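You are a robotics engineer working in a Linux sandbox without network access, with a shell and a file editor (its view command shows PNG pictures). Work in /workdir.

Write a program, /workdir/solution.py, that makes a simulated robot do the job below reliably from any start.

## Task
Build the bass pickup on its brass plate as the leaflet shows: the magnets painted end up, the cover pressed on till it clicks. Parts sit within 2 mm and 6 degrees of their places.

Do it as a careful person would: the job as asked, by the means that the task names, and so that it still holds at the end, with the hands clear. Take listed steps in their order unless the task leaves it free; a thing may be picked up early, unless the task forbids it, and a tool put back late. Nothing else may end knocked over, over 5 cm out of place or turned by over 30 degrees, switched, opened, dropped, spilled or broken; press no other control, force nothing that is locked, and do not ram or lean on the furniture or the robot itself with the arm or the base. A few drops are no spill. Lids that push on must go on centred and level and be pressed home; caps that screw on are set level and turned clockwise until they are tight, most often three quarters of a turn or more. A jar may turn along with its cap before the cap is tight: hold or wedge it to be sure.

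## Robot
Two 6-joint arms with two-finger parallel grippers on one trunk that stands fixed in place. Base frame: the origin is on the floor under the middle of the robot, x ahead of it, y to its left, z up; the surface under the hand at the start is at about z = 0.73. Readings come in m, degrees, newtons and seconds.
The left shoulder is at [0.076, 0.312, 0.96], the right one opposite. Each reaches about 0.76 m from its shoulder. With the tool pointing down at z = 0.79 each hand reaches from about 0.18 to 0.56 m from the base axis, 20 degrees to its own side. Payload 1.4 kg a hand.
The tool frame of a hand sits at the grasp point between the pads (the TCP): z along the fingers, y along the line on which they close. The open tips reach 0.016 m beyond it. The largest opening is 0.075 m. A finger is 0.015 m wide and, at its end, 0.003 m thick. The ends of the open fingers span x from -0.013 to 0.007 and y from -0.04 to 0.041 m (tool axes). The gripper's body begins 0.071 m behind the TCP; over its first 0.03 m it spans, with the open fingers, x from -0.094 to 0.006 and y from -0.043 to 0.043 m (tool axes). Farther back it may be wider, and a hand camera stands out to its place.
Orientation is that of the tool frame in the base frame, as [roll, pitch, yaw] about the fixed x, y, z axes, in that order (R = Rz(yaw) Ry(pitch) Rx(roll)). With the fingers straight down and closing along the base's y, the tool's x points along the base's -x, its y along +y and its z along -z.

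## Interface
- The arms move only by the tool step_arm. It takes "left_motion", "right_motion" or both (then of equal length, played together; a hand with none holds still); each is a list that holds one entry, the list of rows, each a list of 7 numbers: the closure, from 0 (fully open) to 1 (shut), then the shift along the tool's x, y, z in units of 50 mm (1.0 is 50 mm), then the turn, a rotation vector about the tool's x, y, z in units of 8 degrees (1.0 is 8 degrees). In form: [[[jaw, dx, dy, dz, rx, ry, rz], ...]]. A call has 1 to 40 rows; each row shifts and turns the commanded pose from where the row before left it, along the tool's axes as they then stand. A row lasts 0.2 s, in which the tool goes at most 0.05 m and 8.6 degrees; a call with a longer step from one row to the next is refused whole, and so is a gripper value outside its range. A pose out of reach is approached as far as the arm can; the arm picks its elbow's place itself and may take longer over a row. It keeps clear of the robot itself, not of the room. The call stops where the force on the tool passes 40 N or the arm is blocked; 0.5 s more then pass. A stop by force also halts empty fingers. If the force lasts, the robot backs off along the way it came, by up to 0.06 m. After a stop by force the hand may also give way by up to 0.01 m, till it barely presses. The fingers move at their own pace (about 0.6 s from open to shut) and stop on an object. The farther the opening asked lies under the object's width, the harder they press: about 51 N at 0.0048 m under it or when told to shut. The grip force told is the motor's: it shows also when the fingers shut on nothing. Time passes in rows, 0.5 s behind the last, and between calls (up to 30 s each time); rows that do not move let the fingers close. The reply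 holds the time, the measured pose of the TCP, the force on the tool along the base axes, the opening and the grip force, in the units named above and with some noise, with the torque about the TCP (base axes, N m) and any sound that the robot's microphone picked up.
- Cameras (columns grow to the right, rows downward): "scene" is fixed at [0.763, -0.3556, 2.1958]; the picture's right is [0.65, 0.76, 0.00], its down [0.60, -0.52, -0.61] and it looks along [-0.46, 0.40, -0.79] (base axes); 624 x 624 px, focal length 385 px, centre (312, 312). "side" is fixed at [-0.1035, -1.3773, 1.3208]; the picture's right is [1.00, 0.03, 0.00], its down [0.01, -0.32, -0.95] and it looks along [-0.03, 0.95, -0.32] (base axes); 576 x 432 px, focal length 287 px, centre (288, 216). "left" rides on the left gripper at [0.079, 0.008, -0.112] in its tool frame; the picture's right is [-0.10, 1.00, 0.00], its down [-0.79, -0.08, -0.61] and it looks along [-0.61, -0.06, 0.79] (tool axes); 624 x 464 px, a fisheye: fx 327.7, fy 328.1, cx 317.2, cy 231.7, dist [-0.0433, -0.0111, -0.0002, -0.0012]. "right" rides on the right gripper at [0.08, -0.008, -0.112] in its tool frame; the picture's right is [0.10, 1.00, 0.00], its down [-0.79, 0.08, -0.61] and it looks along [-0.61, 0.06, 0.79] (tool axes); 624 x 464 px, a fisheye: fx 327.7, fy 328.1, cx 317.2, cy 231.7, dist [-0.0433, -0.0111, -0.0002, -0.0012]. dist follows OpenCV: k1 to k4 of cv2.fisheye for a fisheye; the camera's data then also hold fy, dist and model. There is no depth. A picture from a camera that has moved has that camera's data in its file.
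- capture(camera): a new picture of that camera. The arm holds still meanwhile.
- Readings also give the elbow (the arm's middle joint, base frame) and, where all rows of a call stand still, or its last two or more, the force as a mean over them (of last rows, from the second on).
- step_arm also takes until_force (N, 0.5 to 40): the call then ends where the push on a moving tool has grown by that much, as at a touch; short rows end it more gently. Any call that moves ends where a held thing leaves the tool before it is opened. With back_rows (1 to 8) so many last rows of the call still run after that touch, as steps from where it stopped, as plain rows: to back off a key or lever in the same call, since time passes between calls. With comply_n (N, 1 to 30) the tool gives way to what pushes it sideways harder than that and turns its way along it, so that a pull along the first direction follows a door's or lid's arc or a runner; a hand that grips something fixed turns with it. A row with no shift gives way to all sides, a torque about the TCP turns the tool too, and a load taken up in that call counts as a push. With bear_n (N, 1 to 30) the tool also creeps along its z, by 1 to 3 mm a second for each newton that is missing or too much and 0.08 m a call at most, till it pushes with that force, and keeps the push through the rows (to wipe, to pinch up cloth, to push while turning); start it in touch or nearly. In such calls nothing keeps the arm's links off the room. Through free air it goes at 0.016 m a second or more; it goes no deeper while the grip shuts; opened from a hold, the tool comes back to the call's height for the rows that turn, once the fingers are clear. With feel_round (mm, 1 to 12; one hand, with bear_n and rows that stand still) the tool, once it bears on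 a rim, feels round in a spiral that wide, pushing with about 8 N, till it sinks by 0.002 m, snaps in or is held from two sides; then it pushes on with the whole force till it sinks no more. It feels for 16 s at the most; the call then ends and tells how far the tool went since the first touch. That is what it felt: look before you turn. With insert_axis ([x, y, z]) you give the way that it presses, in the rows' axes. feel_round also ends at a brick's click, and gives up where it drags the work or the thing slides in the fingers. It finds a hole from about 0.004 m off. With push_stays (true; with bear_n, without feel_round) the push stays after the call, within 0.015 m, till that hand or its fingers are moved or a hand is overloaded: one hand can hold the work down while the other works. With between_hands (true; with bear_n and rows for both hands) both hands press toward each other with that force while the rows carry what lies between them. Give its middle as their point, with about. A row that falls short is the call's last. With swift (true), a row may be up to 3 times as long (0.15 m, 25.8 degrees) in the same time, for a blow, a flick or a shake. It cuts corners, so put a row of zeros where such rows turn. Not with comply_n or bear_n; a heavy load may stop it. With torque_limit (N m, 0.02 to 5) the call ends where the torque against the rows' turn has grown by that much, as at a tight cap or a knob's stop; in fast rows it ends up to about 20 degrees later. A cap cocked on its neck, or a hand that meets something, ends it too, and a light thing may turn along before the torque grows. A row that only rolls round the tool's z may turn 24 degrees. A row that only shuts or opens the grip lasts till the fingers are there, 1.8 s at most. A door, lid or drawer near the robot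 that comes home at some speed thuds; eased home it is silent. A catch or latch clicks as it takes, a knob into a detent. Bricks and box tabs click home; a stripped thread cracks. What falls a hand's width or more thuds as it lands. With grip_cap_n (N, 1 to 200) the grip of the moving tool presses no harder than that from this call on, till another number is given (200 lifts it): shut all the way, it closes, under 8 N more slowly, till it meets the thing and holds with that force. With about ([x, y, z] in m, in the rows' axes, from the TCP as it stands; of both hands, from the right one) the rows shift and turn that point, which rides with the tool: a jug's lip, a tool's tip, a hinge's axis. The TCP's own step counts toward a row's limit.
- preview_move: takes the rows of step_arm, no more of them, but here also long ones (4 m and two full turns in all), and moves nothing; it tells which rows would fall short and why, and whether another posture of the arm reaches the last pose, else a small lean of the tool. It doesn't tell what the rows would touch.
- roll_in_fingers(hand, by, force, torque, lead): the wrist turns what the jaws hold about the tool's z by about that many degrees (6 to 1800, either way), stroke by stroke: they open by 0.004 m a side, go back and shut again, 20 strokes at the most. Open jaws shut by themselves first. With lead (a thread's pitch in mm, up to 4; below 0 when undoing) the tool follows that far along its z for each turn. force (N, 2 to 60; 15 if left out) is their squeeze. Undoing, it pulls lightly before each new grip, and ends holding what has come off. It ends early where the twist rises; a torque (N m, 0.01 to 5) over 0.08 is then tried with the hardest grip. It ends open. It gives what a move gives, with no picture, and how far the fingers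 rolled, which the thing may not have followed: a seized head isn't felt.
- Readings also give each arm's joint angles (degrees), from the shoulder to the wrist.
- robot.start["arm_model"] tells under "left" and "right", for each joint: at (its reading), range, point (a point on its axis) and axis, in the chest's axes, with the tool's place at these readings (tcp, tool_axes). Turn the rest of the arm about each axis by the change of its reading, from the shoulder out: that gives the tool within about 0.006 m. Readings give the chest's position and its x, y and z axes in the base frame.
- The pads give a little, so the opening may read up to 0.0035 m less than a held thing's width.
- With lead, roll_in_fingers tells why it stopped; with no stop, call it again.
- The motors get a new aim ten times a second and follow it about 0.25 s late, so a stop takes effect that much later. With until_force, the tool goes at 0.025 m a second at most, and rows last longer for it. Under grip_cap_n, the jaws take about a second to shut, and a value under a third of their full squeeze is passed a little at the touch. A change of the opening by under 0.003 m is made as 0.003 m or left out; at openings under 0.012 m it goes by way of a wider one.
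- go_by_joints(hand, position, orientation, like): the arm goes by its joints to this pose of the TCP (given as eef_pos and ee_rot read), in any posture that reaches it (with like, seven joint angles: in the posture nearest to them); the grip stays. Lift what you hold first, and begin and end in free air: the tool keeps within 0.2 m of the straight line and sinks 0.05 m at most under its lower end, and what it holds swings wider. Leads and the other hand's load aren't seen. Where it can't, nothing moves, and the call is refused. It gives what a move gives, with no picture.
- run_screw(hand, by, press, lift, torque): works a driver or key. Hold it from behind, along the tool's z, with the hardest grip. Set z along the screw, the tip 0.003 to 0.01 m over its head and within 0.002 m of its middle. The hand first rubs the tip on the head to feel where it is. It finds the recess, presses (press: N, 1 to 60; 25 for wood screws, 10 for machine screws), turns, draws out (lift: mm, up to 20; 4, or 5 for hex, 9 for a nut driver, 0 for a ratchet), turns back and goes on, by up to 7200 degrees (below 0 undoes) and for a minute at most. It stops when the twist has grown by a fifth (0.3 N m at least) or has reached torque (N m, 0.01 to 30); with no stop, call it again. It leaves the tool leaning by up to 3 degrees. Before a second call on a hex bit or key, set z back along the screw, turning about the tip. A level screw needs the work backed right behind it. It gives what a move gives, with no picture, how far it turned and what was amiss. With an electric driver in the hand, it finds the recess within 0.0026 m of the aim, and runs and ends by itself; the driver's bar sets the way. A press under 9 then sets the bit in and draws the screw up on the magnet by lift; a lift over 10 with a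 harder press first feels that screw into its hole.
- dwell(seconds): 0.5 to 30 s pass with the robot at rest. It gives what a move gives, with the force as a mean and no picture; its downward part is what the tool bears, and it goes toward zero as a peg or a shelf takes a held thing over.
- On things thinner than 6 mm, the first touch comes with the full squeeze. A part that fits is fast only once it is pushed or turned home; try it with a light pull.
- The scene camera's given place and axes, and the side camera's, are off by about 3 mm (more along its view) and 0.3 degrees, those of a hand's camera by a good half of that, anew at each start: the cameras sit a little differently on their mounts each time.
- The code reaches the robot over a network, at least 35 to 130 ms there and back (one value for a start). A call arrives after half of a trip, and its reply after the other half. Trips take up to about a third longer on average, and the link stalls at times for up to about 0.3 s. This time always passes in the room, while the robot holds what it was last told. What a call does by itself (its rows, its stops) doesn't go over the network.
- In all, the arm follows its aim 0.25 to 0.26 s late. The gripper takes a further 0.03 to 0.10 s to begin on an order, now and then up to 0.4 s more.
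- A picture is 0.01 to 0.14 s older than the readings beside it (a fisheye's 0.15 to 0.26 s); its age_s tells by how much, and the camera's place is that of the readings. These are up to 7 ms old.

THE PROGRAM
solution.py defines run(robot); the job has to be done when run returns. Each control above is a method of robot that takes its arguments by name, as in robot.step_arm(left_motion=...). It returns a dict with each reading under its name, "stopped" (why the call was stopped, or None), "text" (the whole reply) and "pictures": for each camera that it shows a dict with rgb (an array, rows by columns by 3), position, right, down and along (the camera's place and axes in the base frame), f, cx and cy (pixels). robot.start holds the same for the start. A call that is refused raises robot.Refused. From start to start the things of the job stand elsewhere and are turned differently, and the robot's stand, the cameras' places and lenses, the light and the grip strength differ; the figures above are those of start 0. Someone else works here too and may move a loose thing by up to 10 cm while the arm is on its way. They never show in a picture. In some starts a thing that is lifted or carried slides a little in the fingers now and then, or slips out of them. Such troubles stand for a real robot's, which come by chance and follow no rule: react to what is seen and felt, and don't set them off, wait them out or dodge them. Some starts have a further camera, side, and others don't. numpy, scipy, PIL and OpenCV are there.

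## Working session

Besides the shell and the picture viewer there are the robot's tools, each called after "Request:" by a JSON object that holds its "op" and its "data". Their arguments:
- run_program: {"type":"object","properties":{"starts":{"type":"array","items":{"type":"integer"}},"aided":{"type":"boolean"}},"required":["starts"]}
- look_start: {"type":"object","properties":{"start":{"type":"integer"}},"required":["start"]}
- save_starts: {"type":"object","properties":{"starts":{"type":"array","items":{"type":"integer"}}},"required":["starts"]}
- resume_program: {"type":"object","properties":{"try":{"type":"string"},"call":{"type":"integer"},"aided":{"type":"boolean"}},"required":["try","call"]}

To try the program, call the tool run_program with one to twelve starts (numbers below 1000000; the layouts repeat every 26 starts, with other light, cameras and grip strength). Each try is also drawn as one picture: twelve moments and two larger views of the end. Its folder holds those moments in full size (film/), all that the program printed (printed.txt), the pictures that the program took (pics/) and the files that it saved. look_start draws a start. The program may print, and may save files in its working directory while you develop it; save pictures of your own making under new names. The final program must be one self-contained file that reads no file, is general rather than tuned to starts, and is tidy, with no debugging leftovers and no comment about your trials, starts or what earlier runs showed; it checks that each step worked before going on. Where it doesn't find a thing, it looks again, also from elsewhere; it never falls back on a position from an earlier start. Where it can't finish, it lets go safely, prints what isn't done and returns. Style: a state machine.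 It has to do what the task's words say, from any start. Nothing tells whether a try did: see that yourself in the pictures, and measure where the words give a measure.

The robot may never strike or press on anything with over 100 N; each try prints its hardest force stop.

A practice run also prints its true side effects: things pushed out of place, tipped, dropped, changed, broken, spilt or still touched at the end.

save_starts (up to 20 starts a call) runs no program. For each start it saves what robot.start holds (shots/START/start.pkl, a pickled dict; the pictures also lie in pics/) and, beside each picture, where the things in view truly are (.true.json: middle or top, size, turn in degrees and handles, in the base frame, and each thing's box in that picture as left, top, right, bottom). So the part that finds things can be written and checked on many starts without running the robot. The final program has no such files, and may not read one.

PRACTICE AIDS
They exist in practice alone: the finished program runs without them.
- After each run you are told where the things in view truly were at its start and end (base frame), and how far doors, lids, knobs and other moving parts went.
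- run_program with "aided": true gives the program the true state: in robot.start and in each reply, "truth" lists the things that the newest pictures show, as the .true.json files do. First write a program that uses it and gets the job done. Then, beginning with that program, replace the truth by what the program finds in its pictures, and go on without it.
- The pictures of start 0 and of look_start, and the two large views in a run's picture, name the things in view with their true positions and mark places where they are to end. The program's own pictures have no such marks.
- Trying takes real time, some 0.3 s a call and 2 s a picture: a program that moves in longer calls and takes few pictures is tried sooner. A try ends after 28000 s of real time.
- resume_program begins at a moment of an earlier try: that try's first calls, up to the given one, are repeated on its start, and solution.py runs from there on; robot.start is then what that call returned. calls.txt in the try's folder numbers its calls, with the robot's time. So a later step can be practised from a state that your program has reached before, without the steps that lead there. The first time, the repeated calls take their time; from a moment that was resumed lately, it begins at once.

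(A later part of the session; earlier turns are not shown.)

```bash
cd /workdir; cat src/c_search.py src/d_arm.py
```

```text
CLOSE_VIEW = 230.0


def find_board(view):
    """Seeks the wooden board on the green table, in a view whose pose is given in the base frame."""
    step = 5.0
    xs, ys = np.arange(200, 850, step), np.arange(-600, 600, step)
    colours, seen = view.plan(xs, ys, BOARD_TOP_IN_BASE)
    wood = (colours[..., 0] - colours[..., 1]) / (colours[..., 0] + colours[..., 1])
    wood = (np.clip(wood - 0.04, -0.07, 0.07) * seen).astype(np.float32)
    offsets = np.stack(np.meshgrid(*[np.arange(-270, 271, step)] * 2, indexing="ij"), -1)
    guesses = []
    for yaw in range(-24, 25, 6):
        outside = (np.abs(offsets @ turn(Z, yaw)[:2, :2]) - BOARD_HALF).max(-1)
        match = cv2.filter2D(wood, -1, np.select([outside < 0, outside < 35], [1, -1.5]).astype(np.float32),
                             borderType=cv2.BORDER_CONSTANT)
        i, j = np.unravel_index(match.argmax(), match.shape)
        guesses.append((match[i, j], xs[i], ys[j], yaw))
    _, x, y, yaw = max(guesses)
    for shift in ((0, 0), (0, 25), (0, -25), (20, 0), (-20, 0)):
        pose = flat(x + shift[0], y + shift[1], BOARD_TOP_IN_BASE, yaw)
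        pose = view.fit(pose, BOARD_OUTLINE, (40, 30, 20, 12, 8), (20, 20, 20, 6, 6, 6), pivot=view.pose).pose
        fit = view.fit(pose, BOARD_EDGES, (6, 4, 3, 2), (10, 10, 10, 3, 3, 3))
        if fit.share > 0.75 and fit.met > 200:
            return fit
    return None


def likely_places(view, kind, mask):
    """Where the picture, seen from above, has a coil's dark holes or a cover's dark body."""
    step = 2.0
    xs, ys = np.arange(-260, 240, step), np.arange(-380, 380, step)
    colours, seen = view.plan(xs, ys, 10.0, mask)
    seen = seen.astype(np.float32)
    light = colours @ GREY
    light = ((light / np.median(light[seen > 0]) / 2 if kind == "coil" else np.log(light)) * seen).astype(np.float32)
    offsets = np.stack(np.meshgrid(*[np.arange(-64, 65, step)] * 2, indexing="ij"), -1)
    best, best_yaw = np.zeros(seen.shape), np.zeros(seen.shape)
    for yaw in range(-90, 90, 6):
        local = offsets @ turn(Z, yaw)[:2, :2]
        outside = (np.abs(local) - np.array(SIZES[kind][:2]) / 2).max(-1)
        if kind == "coil":
            from_hole = np.min([norm(local - (0, y), axis=-1) for y in HOLE_YS], 0)
            bright, dark = (outside < -1) & (from_hole > 6), from_hole < 4
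        else:
            bright, dark = (outside > 4) & (outside < 14), outside < 0
        contrast = 0
        for sign, area in ((1, bright), (-1, dark)):
            kernel = (area / area.sum()).astype(np.float32)
            share = cv2.filter2D(seen, -1, kernel, borderType=cv2.BORDER_CONSTANT)
            mean = cv2.filter2D(light, -1, kernel, borderType=cv2.BORDER_CONSTANT) / np.maximum(share, 0.1)
            contrast = contrast + np.where(share > 0.6, sign * mean, -9)
        best_yaw[contrast > best] = yaw
        best = np.maximum(best, contrast)
    peaks = np.argwhere((best > 0.15) & (best == cv2.dilate(best, np.ones((21, 21)))))
    return [flat(xs[i], ys[j], 10.0, best_yaw[i, j]) for i, j in sorted(peaks, key=lambda p: -best[tuple(p)])[:4]]


def fit_roughly_known(view, kind, guess, mask):
    """Fits a coil or cover that may lie on the board or the table, or lean on an edge or on another thing."""
    eye, edges, half = view.pose[:3, 3], PART_EDGES[kind], SIZES[kind][2] / 2
    seen_at = half if kind == "cover" else 2 * half
    height = seen_at + TABLE * np.clip((np.abs(guess[:2, 3]) - BOARD_HALF).max() / 25, 0, 1)
    distance, fits = norm(guess[:3, 3] - eye), []
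    wide, rise = float(np.clip(2000 / distance, 5, 14)), 2.0 if distance < CLOSE_VIEW + 30 else 0.25
    for lift, lean in itertools.product((0, 8) if rise > 1 else (0,), (0, 25, -25) if kind == "coil" else (0, 12, -12)):
        point = eye + (guess[:3, 3] - eye) * (eye[2] - height - lift) / (eye[2] - guess[2, 3])
        pose = frame(point, turn(Z, yaw_of(guess)) @ turn(Y, lean)) @ frame((0, 0, 2 * half - seen_at))
        if kind == "cover":
            pose = view.fit(pose, edges[edges[:, 9] > 0], (wide, wide, 4), (8, 8, 0.3, 0.5, 0.5, 8), mask).pose
        pose = view.fit(pose, edges, (wide, 4), (5, 5, 0.04 * wide, 2, 2, 5), mask).pose
        fits.append(view.fit(pose, edges, (3, 2, 2), (3, 3, rise, 3, 3, 3), mask))
    return max(fits, key=lambda fit: fit.met - 0.1 * tilt_of(fit.pose) - 0.3 * fit.pose[2, 3])


def painted(colours):
    """Which of these colours are those of the magnets' paints."""
    red, green, blue = np.moveaxis(colours, -1, 0)
    return {"red": (red > 60) & (red > 1.85 * green) & (blue > 0.45 * green),
            "blue": (blue > 30) & (blue > green) & (blue > 0.92 * red)}


def leaflet_foot(view, mask):
    """The x of the leaflet's lower edge, or None where it doesn't show."""
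    xs = np.arange(BOARD_HALF[0] + 15, 380, 2.0)
    colours, seen = view.plan(xs, np.arange(-160, 160, 4.0), TABLE, mask)
    paper = cv2.erode((seen & (colours[..., 0] > colours[..., 1])).astype(np.uint8), np.ones((31, 11)))
    feet = xs[paper.argmax(0)[paper.any(0)]] - 30
    return np.percentile(feet, 15) if len(feet) > 12 else None


def rows_through(poses, pace):
    """Poses that lead from the first of these through the others, by so many millimetres or degrees a row."""
    rows = []
    for start, end in zip(poses, poses[1:]):
        change = difference(end, start)
        count = int(max(norm(change[:3]) / pace, norm(change[3:]) / min(pace, 7.5))) + 1
        rows += [displaced(start, change * (i + 1) / count) for i in range(count)]
    return rows


def gap_to_leaflet(points, foot):
    return foot + (points[:, 2] - TABLE) * np.tan(np.radians(LEAFLET_LEAN)) - points[:, 0]


class Kinematics:
    """The arm's six turning joints, from the model in the start readings."""

    JOINTS = [0, 1, 3, 4, 5, 6]

    def __init__(self, start, side):
        model = start["arm_model"][side]
        chest = frame(np.array(start["chest position"]) * 1000, np.array(start["chest axes"]).T)
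        self.rest = np.array(model["at"])[self.JOINTS]
        self.low, self.high = np.array(model["range"])[self.JOINTS].T
        self.points = place(chest, np.array(model["point"])[self.JOINTS] * 1000)
        axes = np.array(model["axis"])[self.JOINTS] @ chest[:3, :3].T
        self.axes = axes / norm(axes, axis=1)[:, None]
        self.tool = chest @ frame(np.array(model["tcp"]) * 1000, from_rotvec(to_rotvec(np.array(model["tool_axes"]).T)))

    def forward(self, joints):
        """The tool's pose, and how it shifts and turns for a degree of each joint."""
        rotation, shift = np.eye(3), np.zeros(3)
        points, axes = np.empty((6, 3)), np.empty((6, 3))
        for i in range(6):
            points[i], axes[i] = rotation @ self.points[i] + shift, rotation @ self.axes[i]
            rotation = rotation @ turn(self.axes[i], joints[i] - self.rest[i])
            shift = points[i] - rotation @ self.points[i]
        pose = frame(shift, rotation) @ self.tool
        return pose, np.vstack([np.radians(np.cross(axes, pose[:3, 3] - points)).T, axes.T])

    def solve(self, pose, joints=None):
        """The joints that come nearest to a pose, and by how much they miss it."""
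        if joints is None:
            outward, way = pose[:2, 3] - self.points[0, :2], np.sign(self.axes[0, 2])
            bearing = np.degrees(np.arctan2(outward[1], outward[0]))
            roll = np.clip(wrapped(bearing - yaw_of(pose)), -110, 110)
            joints = np.array([way * bearing, 50, 70, 50, 90, way * roll])
        scale = np.array([1, 1, 1, 3.5, 3.5, 3.5])
        for _ in range(20):
            reached, jacobian = self.forward(joints)
            miss, jacobian = difference(pose, reached) * scale, jacobian * scale[:, None]
            if norm(miss) < 0.05:
                break
            step = jacobian.T @ np.linalg.solve(jacobian @ jacobian.T + 0.003 * np.eye(6), miss)
            joints = np.clip(joints + step * min(1, 25 / np.abs(step).max()), self.low, self.high)
        return joints, norm(miss)

    def slack(self, joints):
        """Degrees left to the nearest joint limit; the straight elbow counts as nearer."""
        return min((joints - self.low).min(), (self.high - joints).min(), (joints[2] - 32) / 2)


class ReadingError:
    """Learns from pictures how far the tool truly is from its reading (a Gaussian process over postures)."""

    def __init__(self, kinematics):
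        self.kinematics = kinematics
        self.postures, self.traits, self.errors = [], [], []
        self.covariance = np.zeros((0, 0))
        self.weights = np.zeros(0)

    def traits_of(self, joints):
        pose, jacobian = self.kinematics.forward(joints)
        shifts, turns, zero = jacobian[:3], jacobian[3:], np.zeros((3, 6))
        frames = np.hstack([np.eye(3), pose[:3, :3]])
        return np.block([[1.5 * shifts, 1.0 * shifts, zero, frames * (20, 20, 8, 6, 6, 6), zero],
                         [1.5 * turns, zero, 2.0 * turns, zero, frames * (0.5, 0.5, 4, 1, 1, 1)]])

    def kinship(self, joints, traits):
        gaps = ((np.array(self.postures) - joints) ** 2).sum(1)
        local = np.exp(-gaps / (2 * 60 ** 2)) + 0.05 * np.exp(-gaps / (2 * 12 ** 2))
        return traits @ np.vstack(self.traits).T + np.kron(local, np.diag([9, 9, 9, 0.3, 0.3, 0.3]))

    def learn(self, joints, error, doubt):
        traits = self.traits_of(joints)
        self.postures.append(joints)
        self.traits.append(traits)
        self.errors.append(error)
        rows = self.kinship(joints, traits)
        rows[:, -6:] += np.diag(np.array([1, 1, 1, 0.3, 0.3, 0.3]) * doubt) ** 2
        self.covariance = np.vstack([np.hstack([self.covariance, rows[:, :-6].T]), rows])
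        if len(self.errors) > 70:
            del self.postures[0], self.traits[0], self.errors[0]
            self.covariance = self.covariance[6:, 6:]
        self.weights = np.linalg.solve(self.covariance, np.concatenate(self.errors))

    def at(self, joints):
        return self.kinship(joints, self.traits_of(joints)) @ self.weights if self.errors else np.zeros(6)


class Arm:
    """Moves one hand. reading and aim are poses as the robot reads them; all others are true poses in the world.

    The joints are soft and sticky, so the tool stops short of its aim. That lead of the aim repeats
    well if the tool always comes by the same path, which is what descend and note_lead are for.
    """

    def __init__(self, robot, side):
        self.robot, self.side = robot, side
        self.outward = 1 if side == "left" else -1
        self.kinematics = Kinematics(robot.start, side)
        self.start_afresh(np.eye(4))
        self.load, self.load_in_hand = None, None
        self.heard_click = False
        self.take_readings(robot.start)
        self.aim, self.leads = self.reading, []
        self.closure = 0.0
        self.mount = inv(self.reading) @ self.camera_pose(robot.start["pictures"][side])

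    def start_afresh(self, world):
        """Takes this as the world's pose in the base frame, and forgets what was learnt about the readings."""
        self.world, self.error = world, ReadingError(self.kinematics)
        self.last_miss, self.last_fit = np.zeros(6), (np.zeros(6), 1.0)

    @staticmethod
    def camera_pose(picture):
        axes = np.array([picture["right"], picture["down"], picture["along"]]).T
        return frame(np.array(picture["position"]) * 1000, from_rotvec(to_rotvec(axes)))

    def take_readings(self, reply):
        self.reading = frame(np.array(reply[self.side + "_eef_pos"]) * 1000,
                             Rotation.from_euler("xyz", reply[self.side + "_ee_rot"], degrees=True).as_matrix())
        self.joints = np.array(reply[self.side + "_joint angles"])[Kinematics.JOINTS]
        self.opening = reply[self.side + "_opening"] * 1000
        self.force = np.array(reply[self.side + "_force"])
        sounds = " ".join(line for line in reply["text"].splitlines() if "heard" in line)
        self.heard_click |= "snap" in sounds or "click" in sounds

    @property
    def pose(self):
        return inv(self.world) @ displaced(self.reading, self.error.at(self.joints) + self.last_miss)

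    def saw_itself_at(self, pose, doubt):
        error = difference(self.world @ pose, self.reading)
        self.error.learn(self.joints, error, doubt)
        self.last_miss = error - self.error.at(self.joints)

    def reading_for(self, pose):
        """What the robot will read when the tool truly is at this pose."""
        true, joints = self.world @ pose, self.joints
        near = norm(true[:3, 3] - self.reading[:3, 3]) < 60 and norm(difference(true, self.reading)[3:]) < 25
        for _ in range(2):
            joints = self.kinematics.solve(displaced(true, -self.error.at(joints)), joints if near else None)[0]
        return displaced(true, -self.error.at(joints) - self.last_miss * near)

    def slack(self, pose, heights=(0,)):
        """The least slack of the joints at these heights above a pose; 0 where it is out of reach."""
        true = self.world @ pose
        joints, miss = self.kinematics.solve(true)
        reading, least = displaced(true, -self.error.at(joints)), np.inf
        for height in heights:
            if miss < 60:
                joints, miss = self.kinematics.solve(raised(reading, height), joints)
            if miss > 0.5:
                return 0.0
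            least = min(least, self.kinematics.slack(joints) + height / 15)
        return least

    def play(self, aims, **options):
        """Runs through these commanded poses, a row each."""
        for first in range(0, len(aims), 40):
            rows, commanded = [], self.aim
            for aim in aims[first:first + 40]:
                step = inv(commanded) @ aim
                row = np.round(np.r_[step[:3, 3] / 50, to_rotvec(step[:3, :3]) / 8], 3)
                commanded = commanded @ frame(row[:3] * 50, from_rotvec(row[3:] * 8))
                rows.append([float(self.closure)] + row.tolist())
            reply = self.robot.step_arm(**{self.side + "_motion": [rows]}, **options)
            self.take_readings(reply)
            if reply["stopped"] or "out of reach" in reply["text"]:
                self.aim, self.leads = self.reading, []
                raise Setback(reply["stopped"] or "a pose was out of reach")
            self.aim = commanded

    def aim_at(self, *aims, pace):
        self.play(rows_through([self.aim, *aims], pace))

    def swing_to(self, aim, leaflet=np.inf):
        """Goes the way that the joints would, without dipping between the two ends or nearing the leaflet."""
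        lead, self.leads = difference(self.aim, self.reading), []
        if norm(lead[:3]) > 12 or norm(lead[3:]) > 3.5:
            self.aim = self.reading
        points = np.vstack([HAND_CORNERS, *both_fingers(PAD_END, self.opening)])
        if self.load:
            points = np.vstack([points, place(self.load_in_hand, self.load.outline)])
        start, end = self.kinematics.solve(self.aim, self.joints)[0], self.kinematics.solve(aim)[0]
        steps = max(norm(aim[:3, 3] - self.aim[:3, 3]) / 30, np.abs(end - start).max() / 6)
        count = int(steps * (1.5 if self.load else 1)) + 2
        shares = np.linspace(0, 1, count + 1)
        poses, lows, gaps = [], [], []
        for joints in start + np.outer(shares, end - start):
            poses.append(self.kinematics.forward(joints)[0])
            true = place(inv(self.world) @ displaced(poses[-1], self.error.at(joints)), points)
            lows.append(true[:, 2].min())
            gaps.append(min(gap_to_leaflet(true, leaflet).min(), 30))
        lifts = lows[0] + shares * (lows[-1] - lows[0]) - lows
        retreats = np.maximum(gaps[0] + shares * (gaps[-1] - gaps[0]) - gaps, 0)
        way = [frame((-retreat, 0, lift)) @ pose for pose, lift, retreat in zip(poses, lifts, retreats)]
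        self.aim_at(*way[1:-1], aim, pace=40)

    def go(self, pose, pace):
        """Moves by as much as a pose is away. Friction or a touch may keep the tool short of it."""
        self.aim_at(displaced(self.aim, difference(self.reading_for(pose), self.reading)), pace=pace)

    def note_lead(self):
        self.leads = self.leads[-2:] + [difference(self.aim, self.reading)]

    def aim_for(self, pose, force=None):
        """The aim with which a descent ends at this pose, and with which the fingertips then push by this force."""
        aim = displaced(self.reading_for(pose), np.mean(self.leads or [difference(self.aim, self.reading)], 0))
        if force is None:
            return aim
        joints = self.kinematics.solve(aim, self.joints)[0]
        jacobian, force = self.kinematics.forward(joints)[1], self.world[:3, :3] @ force
        torques = np.degrees(force @ jacobian[:3]) + np.cross(aim[:3, :3] @ GRIP_POINT, force) @ jacobian[3:]
        return self.kinematics.forward(joints + np.degrees(torques / 1000 / JOINT_STIFFNESS))[0]

    def descend(self, pose, height, aside=0.0):
        """Goes up and round to this height over a pose, coming across from the robot's side, and straight down to it."""
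        aim = self.aim_for(pose)
        over, across = raised(aim, height), np.cross(Z, aim[:3, 3] - self.kinematics.points[0])
        beside = frame(-8 * self.outward * across / norm(across) - aside * X) @ over
        clear = raised(self.aim, max(over[2, 3] + 6 - self.aim[2, 3], 0))
        self.play(rows_through([self.aim, clear, raised(beside, 10), beside, over, over], 9) + rows_through([over, aim], 3))

    def set_opening(self, opening, **options):
        self.closure = round(1 - opening / FULL_OPENING, 3)
        self.play([self.aim], **options)

    def grips(self, part):
        return -3.5 < self.opening - part.size[0] < 1.5

    def picture(self):
        self.take_readings(self.robot.dwell(seconds=0.5))
        return self.robot.capture(camera=self.side)["pictures"][self.side]

    def calibrate_camera(self):
        """Finds from the fingers' outlines how the camera sits on the hand."""
        view = View(self.picture(), self.mount)
        fit = view.fit(np.eye(4), finger_edges(self.opening), (8, 5, 3, 2, 2), (3, 3, 3, 0.02, 0.02, 0.02))
        if fit.share > 0.6:
            self.mount = inv(fit.pose) @ self.mount
        return fit.share > 0.6
```

```bash
cd /workdir; cat src/e_bench.py src/f_plan.py
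```

```text
class Part:
    """A coil, magnet, cover or the plate. seat is the place in the pickup that it has taken."""

    def __init__(self, kind, pose, seat=None):
        self.kind, self.pose, self.seat = kind, pose, seat
        self.size = np.array(SIZES[kind])
        self.seen_from = np.inf
        heights = (0, -self.size[2])
        if kind in MAGNETS:
            self.outline = np.vstack([circle(0, 0, z, self.size[0] / 2, ANY, 8)[:, :3] for z in heights])
        else:
            self.outline = box_corners(*centred(self.size[:2] / 2), heights)

    @property
    def middle(self):
        return place(self.pose, (0, 0, -self.size[2] / 2))

    def gap_to(self, points):
        local = place(inv(self.pose), points) + (0, 0, self.size[2] / 2)
        if self.kind in MAGNETS:
            local = np.c_[norm(local[:, :2], axis=1), np.zeros(len(local)), local[:, 2]]
        return gap_to_box(local, self.size / 2)

    def level(self, height):
        self.pose = flat(*self.pose[:2, 3], height, yaw_of(self.pose))


def gap_to_box(points, half):
    beyond = np.abs(points) - half
    return norm(np.maximum(beyond, 0), axis=1) + np.minimum(beyond.max(1), 0)


class Seat:
    """A place in the pickup, given on the plate."""

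    def __init__(self, kind, x, y):
        self.kind = kind
        self.on_plate = frame((x, y, SIZES[kind][2]))


SEATS = ([Seat("coil", x, 0) for x in (ROW_X, -ROW_X)]
         + [Seat(colour, x, y * side) for colour, y in (("red", HOLE_YS[2]), ("blue", HOLE_YS[3]))
            for x in (ROW_X, -ROW_X) for side in (-1, 1)]
         + [Seat("cover", 0, 0)])
WANTED = {kind: sum(seat.kind == kind for seat in SEATS) for kind in ("coil", "cover", *MAGNETS)}
FIXTURES = [((0, 0, TABLE - 50), (2000, 2000, 50)), ((0, 0, TABLE / 2), (*BOARD_HALF, -TABLE / 2)),
            ((0, np.mean(RACK_Y), 0), (RACK_X[1], np.ptp(RACK_Y) / 2, RACK_TOP)), ((0, 0, 0), (33.4, 62.5, 1.9))]
NEARBY = sorted(itertools.product(range(-70, 71, 7), range(-70, 71, 7), [0]), key=norm)[:317]
NEST = frame((0, 0, PLATE_TOP))


class Bench:
    """What is known of the things on the bench, kept up to date from the hand cameras."""

    def __init__(self):
        self.plate = Part("plate", NEST)
        self.parts = []
        self.leaflet = np.inf
        self.last_loss = None

    def count(self, kind):
        return sum(part.kind == kind for part in self.parts)

    def missing(self):
        return [kind for kind, number in WANTED.items() if self.count(kind) < number]

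    def forget(self, part):
        self.parts.remove(part)
        self.last_loss = part.pose[:2, 3]

    def taker_of(self, seat):
        return next((part for part in self.parts if part.seat is seat), None)

    def pose_of(self, goal):
        """The pose of a seat or of a free spot; a magnet's seat goes by the coil that takes it."""
        if not isinstance(goal, Seat):
            return goal
        pose = self.plate.pose @ goal.on_plate
        coils = [part for part in self.parts if part.kind == "coil" and part.seat]
        if goal.kind in MAGNETS and len(coils) == 2:
            holes = np.vstack([place(coil.pose, [(0, y, 0) for y in HOLE_YS]) for coil in coils])
            pose[:2, 3] = holes[norm(holes - pose[:3, 3], axis=1).argmin(), :2]
        return pose

    def offset(self, part, goal):
        """How far beside and how far above its goal a part is, at its worst corner."""
        corners = np.zeros((1, 3)) if part.kind in MAGNETS else part.outline[part.outline[:, 2] == 0]
        actual = place(inv(self.pose_of(goal)) @ part.pose, corners)
        beside = min(norm(actual[:, :2] - way * corners[:, :2], axis=1).max() for way in (1, -1))
        return beside, actual[:, 2].max()

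    def gap_to(self, points, but=None):
        """How near these points come to anything."""
        gaps = [gap_to_leaflet(points, self.leaflet).min() - 10]
        gaps += [gap_to_box(points - middle, half).min() for middle, half in FIXTURES]
        gaps += [part.gap_to(points).min() for part in (self.plate, *self.parts) if part is not but]
        return min(gaps)

    def mask(self, view, target=None):
        """Hides the gripper and the parts; with a target, only the parts that may be in front of it."""
        mask, eye = view.blind.copy(), view.pose[:3, 3]
        for part in self.parts:
            if target is None or part is not target and (
                    norm(part.middle - eye) < norm(target.middle - eye) or part.pose[2, 3] > target.pose[2, 3] + 1):
                view.cover_up(mask, place(part.pose, part.outline), 2)
        return mask

    def look(self, arm):
        """Takes a picture and brings the hand's pose and the parts' poses up to date."""
        view = View(arm.picture(), arm.pose @ arm.mount)
        view.hide_gripper(arm.pose, arm.opening)
        self.locate(arm, view)
        if arm.load:
            self.follow_load(arm, view)
        for part in (self.plate, *self.parts):
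            if part is self.plate or part.seat:
                self.follow_seated(view, part)
            elif part is not arm.load:
                self.follow_loose(view, part)
        return view

    def locate(self, arm, view):
        """Finds from the board's edges where the camera is, trying nearby places if the expected one doesn't fit."""
        guess, best, most = view.pose, None, 0
        joints, share = arm.last_fit
        enough = min(share - 0.06, 0.92) if np.abs(arm.joints - joints).max() < 15 else 0.92
        for shift in NEARBY:
            fit = self.fit_board(arm, view, frame(shift) @ guess, (8, 5, 3) if best else (4, 3), (5, 5, 5, 1, 1, 1))
            merit = (fit.met + 8) / (fit.shown + 16) - norm(fit.pose[:3, 3] - guess[:3, 3]) / 600
            if merit > most:
                best, most = fit, merit
            as_expected = not any(shift) and (best.share > enough or best.shown < 25)
            if as_expected or best.met > 0.95 * best.shown + 2 or norm(shift) > 35 and best.share > 0.8:
                break
        best = self.fit_board(arm, view, best.pose, (3, 2), (2, 2, 2, 1, 1, 1))
        view.located = best.met >= 25 and best.share > (0.72 if best.met > 90 else 0.83)
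        view.misses_board = best.shown > 80 and best.share < 0.6
        view.pose = best.pose if view.located else guess
        if view.located:
            arm.saw_itself_at(view.pose @ inv(arm.mount), 0.4 + 60 / best.met)
            arm.last_fit = (arm.joints, best.share)

    def fit_board(self, arm, view, camera, reaches, spread):
        """A fit whose pose is the camera's, starting from this one."""
        view.pose, tool = camera, camera @ inv(arm.mount)
        if arm.load:
            arm.load.pose = tool @ arm.load_in_hand
        fit = view.fit(np.eye(4), BOARD_EDGES, reaches, spread, self.mask(view), frame(tool[:3, 3]))
        fit.pose = inv(fit.pose) @ camera
        return fit

    @staticmethod
    def share_in_view(view, part, mask):
        return view.is_clear(mask, view.pixels(place(part.pose, PART_EDGES[part.kind][:, :3]))).mean()

    def follow_seated(self, view, part):
        """Refits the plate, or a coil on it, within the play that it has. Magnets and cover go by their seats."""
        if part.kind not in ("plate", "coil"):
            part.pose = self.pose_of(part.seat)
        elif view.located and norm(part.middle - view.pose[:3, 3]) < CLOSE_VIEW:
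            mask, height = self.mask(view, part), part.pose[2, 3]
            if self.share_in_view(view, part, mask) > 0.3:
                fit = view.fit(part.pose, PART_EDGES[part.kind], (4, 3, 2), (1, 1, 0.05, 0.05, 0.05, 1), mask)
                if fit.share > 0.75 and self.offset(Part(part.kind, fit.pose), part.seat or NEST)[0] < 1.6:
                    part.pose = fit.pose
                    part.level(height)

    def follow_loose(self, view, part):
        """Refits a coil or cover that lies in view, and forgets one that is no longer there."""
        distance = norm(part.middle - view.pose[:3, 3])
        close = distance < CLOSE_VIEW
        if part.kind in MAGNETS or not (close or view.located and distance < part.seen_from):
            return
        edges, mask = PART_EDGES[part.kind], self.mask(view, part)
        in_view = self.share_in_view(view, part, mask)
        if in_view < (0.3 if close else 0.8):
            return
        spread = np.array((3, 3, 2, 3, 3, 3) if close else (3, 3, 0.2, 1, 1, 3))
        fit = view.fit(part.pose, edges, (4, 3, 2), spread, mask)
        if fit.share < 0.85 and close and in_view > 0.5:
            fit = max(fit, view.fit(part.pose, edges, (14, 10, 6, 4, 3, 2), spread, mask),
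                      fit_roughly_known(view, part.kind, part.pose, mask), key=lambda fit: fit.met)
        if fit.share > (0.7 if close and in_view > 0.5 else 0.8):
            part.pose, part.seen_from = fit.pose, distance
        elif close and in_view > 0.7:
            self.forget(part)

    def follow_load(self, arm, view):
        """Refits the part in the hand, where it may have slid."""
        part, edges, mask = arm.load, PART_EDGES[arm.load.kind], view.blind
        guess, spread = arm.pose @ arm.load_in_hand, np.array((1.5, 0.3, 2, 1, 3, 1))
        if part.kind in MAGNETS:
            across_pads = place(arm.load_in_hand, edges[:, :3])[:, 1] - arm.load_in_hand[1, 3]
            edges, mask, spread = edges[np.abs(across_pads) < 3.2], 0 * mask, np.array((0.3, 0.1, 2, 0.01, 0.01, 0.01))
        pivot = arm.pose @ frame(GRIP_POINT)
        fit = view.fit(guess, edges, (4, 3, 2), spread, mask, pivot)
        if fit.share < 0.85:
            wide = view.fit(guess, edges, (14, 10, 6, 4, 3, 2), 2 * spread, mask, pivot)
            fit = wide if wide.met > 1.1 * fit.met else fit
        slid = part.kind not in MAGNETS or norm(fit.pose[:3, 3] - guess[:3, 3]) > 1.8
        part.pose = fit.pose if fit.share > 0.55 and slid else guess
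        arm.load_in_hand = inv(arm.pose) @ part.pose

    @staticmethod
    def paint_at(view, pose, mask):
        """The paint of a magnet at this pose: "red", "blue", None or "hidden". Under glare its side tells."""
        eye, paint = place(inv(pose), view.pose[:3, 3]), "hidden"
        near = MAGNET_RADIUS * eye * (1, 1, 0) / norm(eye[:2])
        top = np.vstack([circle(0, 0, -1, radius, ANY, 8)[:, :3] for radius in (1.5, 3)])
        side = [turn(Z, angle) @ near - depth * Z for angle in (-40, -15, 15, 40) for depth in (1.5, 2.5)]
        for points in (top, side):
            pixels = view.pixels(place(pose, points))
            if paint not in MAGNETS and view.is_clear(mask, pixels).mean() > 0.9:
                shares = painted(view.colours(pixels[None]))
                paint = next((colour for colour in MAGNETS if shares[colour].mean() > 0.5), None)
        return paint

    def fit_magnet(self, view, magnet, pose, spread, painted_length=PAINT_LENGTH):
        """Moves a magnet to where it shows near this pose, and tells whether it does."""
        edges = PART_EDGES[magnet.kind].copy()
        edges[:, 9] = painted_length
        fit = view.fit(pose, edges, (6, 4, 3, 2), (*spread, 0.01, 0.01, 0.01))
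        shows = fit.share > 0.7 and fit.met > 12 and self.paint_at(view, fit.pose, view.blind) in (magnet.kind, "hidden")
        magnet.pose = fit.pose if shows else magnet.pose
        return shows

    def confirm_standing(self, view, magnet):
        """Refits a magnet in the rack or on the board, or forgets it if its painted end isn't there."""
        if not self.fit_magnet(view, magnet, magnet.pose, (1.5, 1.5, 0.01)):
            if self.paint_at(view, magnet.pose, view.blind) not in (magnet.kind, "hidden"):
                self.forget(magnet)

    def confirm_inserted(self, view, magnet, seat):
        """Finds how high a magnet stands in its hole, or forgets it if the hole shows dark and empty."""
        magnet.pose = home = self.pose_of(seat)
        protrusion = magnet.size[2] - SIZES["coil"][2]
        for rise in range(0, 13, 3):
            if self.fit_magnet(view, magnet, raised(home, rise), (0.3, 0.3, 1.0), min(protrusion + rise, PAINT_LENGTH)):
                return
        hole = view.pixels(place(home, circle(0, 0, -protrusion, 2.5, ANY, 8)[:, :3]))
        if self.paint_at(view, home, view.blind) is None and (view.colours(hole[None]) @ GREY).mean() < 70:
            self.forget(magnet)

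    def search(self, view):
        """Adds the parts that are missing from the list and show in this view."""
        for kind in ("cover", "coil"):
            if self.count(kind) == WANTED[kind]:
                continue
            mask = self.mask(view)
            view.cover_up(mask, box_corners(RACK_X, RACK_Y, (0, RACK_TOP)), 1)
            for guess in likely_places(view, kind, mask):
                fit = fit_roughly_known(view, kind, guess, mask)
                sure = fit.share > {"cover": 0.72, "coil": 0.85}[kind] and fit.shown > 0.8 * len(PART_EDGES[kind])
                apart = all(part.gap_to(fit.pose[None, :3, 3])[0] > 3 for part in self.parts)
                if sure and apart and self.count(kind) < WANTED[kind]:
                    self.parts.append(Part(kind, fit.pose))
        places = [(colour, frame((x, y, SIZES[colour][2])), None) for x, y in RACK_SLOTS for colour in MAGNETS]
        if all(self.taker_of(seat) for seat in SEATS if seat.kind == "coil"):
            places += [(seat.kind, self.pose_of(seat), seat) for seat in SEATS if seat.kind in MAGNETS]
        for colour, pose, seat in places:
            if self.count(colour) < WANTED[colour] and self.gap_to(pose[None, :3, 3]) > 3:
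                if self.paint_at(view, pose, view.blind if seat else self.mask(view)) == colour:
                    self.parts.append(Part(colour, pose, seat))


def finger_points():
    """Points all over a finger, close together near its end."""
    points = []
    for z in (17, 14, 11, 7, 3, -3, -10, -19, -27, -35):
        front, thickness = (np.interp(-z, -FINGER_FRONT[:, 2], FINGER_FRONT[:, i]) for i in (0, 1))
        back = np.interp(-z, -PAD_BACK[:, 2], PAD_BACK[:, 0])
        points += itertools.product(np.linspace(back, front, int(min((front - back) / 4, 7)) + 2), (0, thickness), [z])
    return np.array(points)


FINGER_POINTS = finger_points()
HOVER = 45.0
DEEP_GRIP, SHALLOW_GRIP = 8.5, 3.5
MAGNET_LEAN, COVER_LEAN = 13.0, (2.3, 4.4, 0)
PITCHES = (-24, -16, -8, 0, 10, 20, 28, 36, 42, 48, 54)
FREE_SPOTS = [(0, -130), (-45, -130), (45, -130), (0, -160), (-62, 0), (62, 0), (-68, 130), (68, 130)]


def hand_points(tool, opening):
    return place(tool, np.vstack([*both_fingers(FINGER_POINTS, opening), HAND_CORNERS]))


def grip_at(yaw, pitch, depth, offset=0.0):
    """The tool's pose on a part's top face, with the fingers' lowest points this far below it."""
    axes = hand_axes(yaw, pitch)
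    position = -axes @ (PAD_END.mean(0) + 0.08 * pitch * X)
    position[2] = -depth - (PAD_END @ axes.T)[:, 2].min()
    return frame(position + (0, offset, 0), axes)


def depth_of(grip):
    return -place(grip, PAD_END)[:, 2].min()


class Move:
    """How a part gets from where it lies to its goal, which is a seat or a free spot.

    The hand, opened to the width opening, takes the part at pick and then holds it at hold (both in
    the part's frame). At the goal the part is turned by spin. To find its seat, a magnet or the cover
    is tipped by the rotation vector lean and drawn along way. Then the hand opens to the width release.
    """

    def __init__(self, arm, part, goal, pitch, hold):
        self.arm, self.part, self.goal, self.pitch, self.hold = arm, part, goal, pitch, hold
        self.pick = self.opening = self.spin = self.lean = self.way = self.release = None


class Planner:
    """Chooses hands and postures that are in reach, clear of other things and give the camera a good view."""

    def __init__(self, arms, bench):
        self.arms, self.bench = arms, bench
        self.failures = []

    @staticmethod
    def strain(arm, tool, heights=(0, HOVER)):
        slack = arm.slack(tool, heights)
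        return np.inf if slack < 2 else 100 / slack

    def room(self, tool, part, extras):
        """The widest opening, by one of these extras, with which the hand stays clear, and a cost for being near things."""
        for extra in extras:
            gap = self.bench.gap_to(hand_points(tool, part.size[0] + extra), but=part)
            if gap > 1.0:
                return part.size[0] + extra, 8 / gap + 30 / extra
        return None, np.inf

    def viewpoint(self, point, distance=100, pitches=(-20, 0, 20)):
        """A hand and a pose from which its camera looks down on a point."""
        options = [(np.inf, -1, None, None)]
        for arm, pitch, yaw in itertools.product(self.arms, pitches, range(-120, 121, 30)):
            axes = hand_axes(yaw, pitch)
            tool = frame(point - axes @ (0, 0, distance), axes)
            if self.bench.gap_to(hand_points(tool, FULL_OPENING)) > 0.3 * distance:
                options.append((abs(pitch - pitches[0]) + self.strain(arm, tool, (0,)), len(options), arm, tool))
        return min(options)[2:]

    def press(self, part):
        """A move whose hold has the shut fingertips on the middle of a part's top face, or None."""
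        least, best = np.inf, None
        for arm, pitch, yaw in itertools.product(self.arms, (0, -8, 10, -16, 20, 28, 36), range(-180, 180, 15)):
            move = Move(arm, part, None, pitch, grip_at(yaw, pitch, 0))
            cost, tool = abs(pitch) / 2 + self.dislike(arm, pitch), part.pose @ move.hold
            gap = self.bench.gap_to(hand_points(tool, 0), but=part) if cost < least else 0
            if gap > 1:
                cost += 15 / gap + self.strain(arm, tool)
                if cost < least:
                    least, best = cost, move
        return best

    def dislike(self, arm, pitch):
        """A cost for postures like those that have just failed."""
        return sum(6 / (1 + abs(pitch - move.pitch) / 5) for move in self.failures if move.arm is arm)

    def beside_a_coil(self, part, goal):
        return part.kind == "coil" and isinstance(goal, Seat) and any(other.seat for other in self.bench.parts)

    def drop(self, move, hold):
        """How far above its goal a part that is held so has to be let go, because the fingers land on a coil."""
        if self.beside_a_coil(move.part, move.goal):
            return depth_of(hold)
        if move.part.kind in MAGNETS and isinstance(move.goal, Seat):
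            return depth_of(hold) + 1.5 + SIZES["coil"][2] - move.part.size[2]
        return 0.0

    def plan_pick(self, move, offset):
        """Chooses how the hand comes to the part, and gives the cost."""
        part, depth, least = move.part, depth_of(move.hold), np.inf
        if part.kind in MAGNETS:
            turns, rolls = range(-180, 180, 20), (0,)
        else:
            widest = np.degrees((depth - 2.3) / (part.size[0] / 2))
            turns, rolls = (-90, 90), [roll for roll in (0, -6, 6, -12, 12, -18, 18) if abs(roll) < widest]
        for roll, yaw in itertools.product(rolls, turns):
            hold = grip_at(yaw, move.pitch, depth, offset * np.sign(yaw))
            pick = turned_about(hold, (0, 0, -depth / 2), turn(Y, roll))
            cost = abs(roll) + (self.strain(move.arm, part.pose @ pick) if abs(roll) < least else np.inf)
            if cost < least:
                opening, crowding = self.room(part.pose @ pick, part, (14, 9, 6, 4))
                if cost + crowding < least:
                    least, move.pick, move.opening, move.hold = cost + crowding, pick, opening, hold
        return least

    def plan_entry(self, move, tool):
        """The cost, lean and way of the best entry for a part that is home when the tool is at this pose."""
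        if move.part.kind == "coil" or not isinstance(move.goal, Seat):
            return 0.0, None, None
        if move.part.kind in MAGNETS:
            entries = [(sign * MAGNET_LEAN * tool[:3, 1], sign * np.cross(tool[:3, 1], Z)) for sign in (-1, 1)]
        else:
            entries = [(np.array([y, -x, 0]) * COVER_LEAN, np.array([x, y, 0]) / 2) for x in (1, -1) for y in (1, -1)]
        foot, options = self.bench.pose_of(move.goal)[:3, 3] - move.part.size[2] * Z, []
        for rank, (lean, way) in enumerate(entries):
            entering = raised(turned_about(tool, foot, from_rotvec(lean)), SIZES["coil"][2])
            options.append(((self.strain(move.arm, entering, (0, 25)) + rank) / 2, lean, way))
        return min(options, key=lambda option: option[0])

    def plan_placing(self, move):
        """Chooses how the held part is brought to its goal, and gives the cost."""
        arm, part, pose, least = move.arm, move.part, self.bench.pose_of(move.goal), np.inf
        drop, clearance = self.drop(move, move.hold), 1.3 * self.beside_a_coil(part, move.goal)
        for spin in range(-180, 180, 20 if part.kind in MAGNETS else 180):
            tool = pose @ flat(0, 0, 0, spin) @ move.hold
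            cost = self.strain(arm, raised(tool, drop)) + abs(spin) / 60 * (part.kind in MAGNETS)
            if cost < least:
                strain, lean, way = self.plan_entry(move, tool)
                release, crowding = self.room(raised(tool, drop + clearance), part, (6, 4))
                if cost + strain + crowding < least:
                    least = cost + strain + crowding
                    move.spin, move.lean, move.way, move.release = spin, lean, way, release
        return least

    def plan(self, part, goal):
        """The best move of a part to its goal and its cost, or None."""
        depth, best_pitch, steepest, offsets = DEEP_GRIP, -24, 42, (0, -8, 8, -16, 16)
        if self.beside_a_coil(part, goal):
            depth, best_pitch, steepest, offsets = SHALLOW_GRIP, 0, 28, (0, -8, 8)
        elif part.kind in MAGNETS:
            offsets = (0,)
        elif not isinstance(goal, Seat):
            steepest, offsets = 54, (0, -10, 10, -20, 20, -30, 30)
        grips = [(abs(pitch - best_pitch) * 0.35 + abs(offset) + self.dislike(arm, pitch), arm, pitch, offset)
                 for arm, pitch, offset in itertools.product(self.arms, PITCHES, offsets) if pitch <= steepest]
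        least, best = np.inf, None
        for awkwardness, arm, pitch, offset in sorted(grips, key=lambda grip: grip[0]):
            if awkwardness + 20 > least:
                break
            move = Move(arm, part, goal, pitch, grip_at(90, pitch, depth, offset))
            cost = awkwardness + self.plan_placing(move)
            if cost + 6 < least:
                cost += self.plan_pick(move, offset)
                if cost < least and self.plan_placing(move) < np.inf:
                    least, best = cost, move
        return least, best

    def free_spots(self, part):
        """Poses on the board where a part has room to be put down and taken again."""
        for (x, y), yaw in itertools.product(FREE_SPOTS, (0,) if part.kind in MAGNETS else (0, 45, -45, 90)):
            pose = flat(x, y, part.size[2], yaw)
            ground = box_corners(*[np.linspace(-half, half, 12) for half in part.size[:2] / 2], [7 - part.size[2]])
            points = place(pose, ground)
            if (np.abs(points[:, :2]) < BOARD_HALF).all() and self.bench.gap_to(points, but=part) > 6.9:
                yield pose

    def plan_for(self, seat):
        """A move that fills a seat, or one that first brings a part for it within better reach, or None.

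        Only the first coil can be gripped deep, so that should be the one that is harder to reach.
        """
        parts = [part for part in self.bench.parts if part.kind == seat.kind and not part.seat]
        plans = (self.plan(part, seat) for part in parts)
        plans = list(itertools.islice((plan for plan in plans if plan[1]), 2 if seat.kind == "coil" else 1))
        if plans:
            return max(plans, key=lambda plan: plan[0])[1]
        for part in parts:
            for spot in self.free_spots(part):
                move = self.plan(Part(part.kind, spot), seat)[1] and self.plan(part, spot)[1]
                if move:
                    return move
        return None
```

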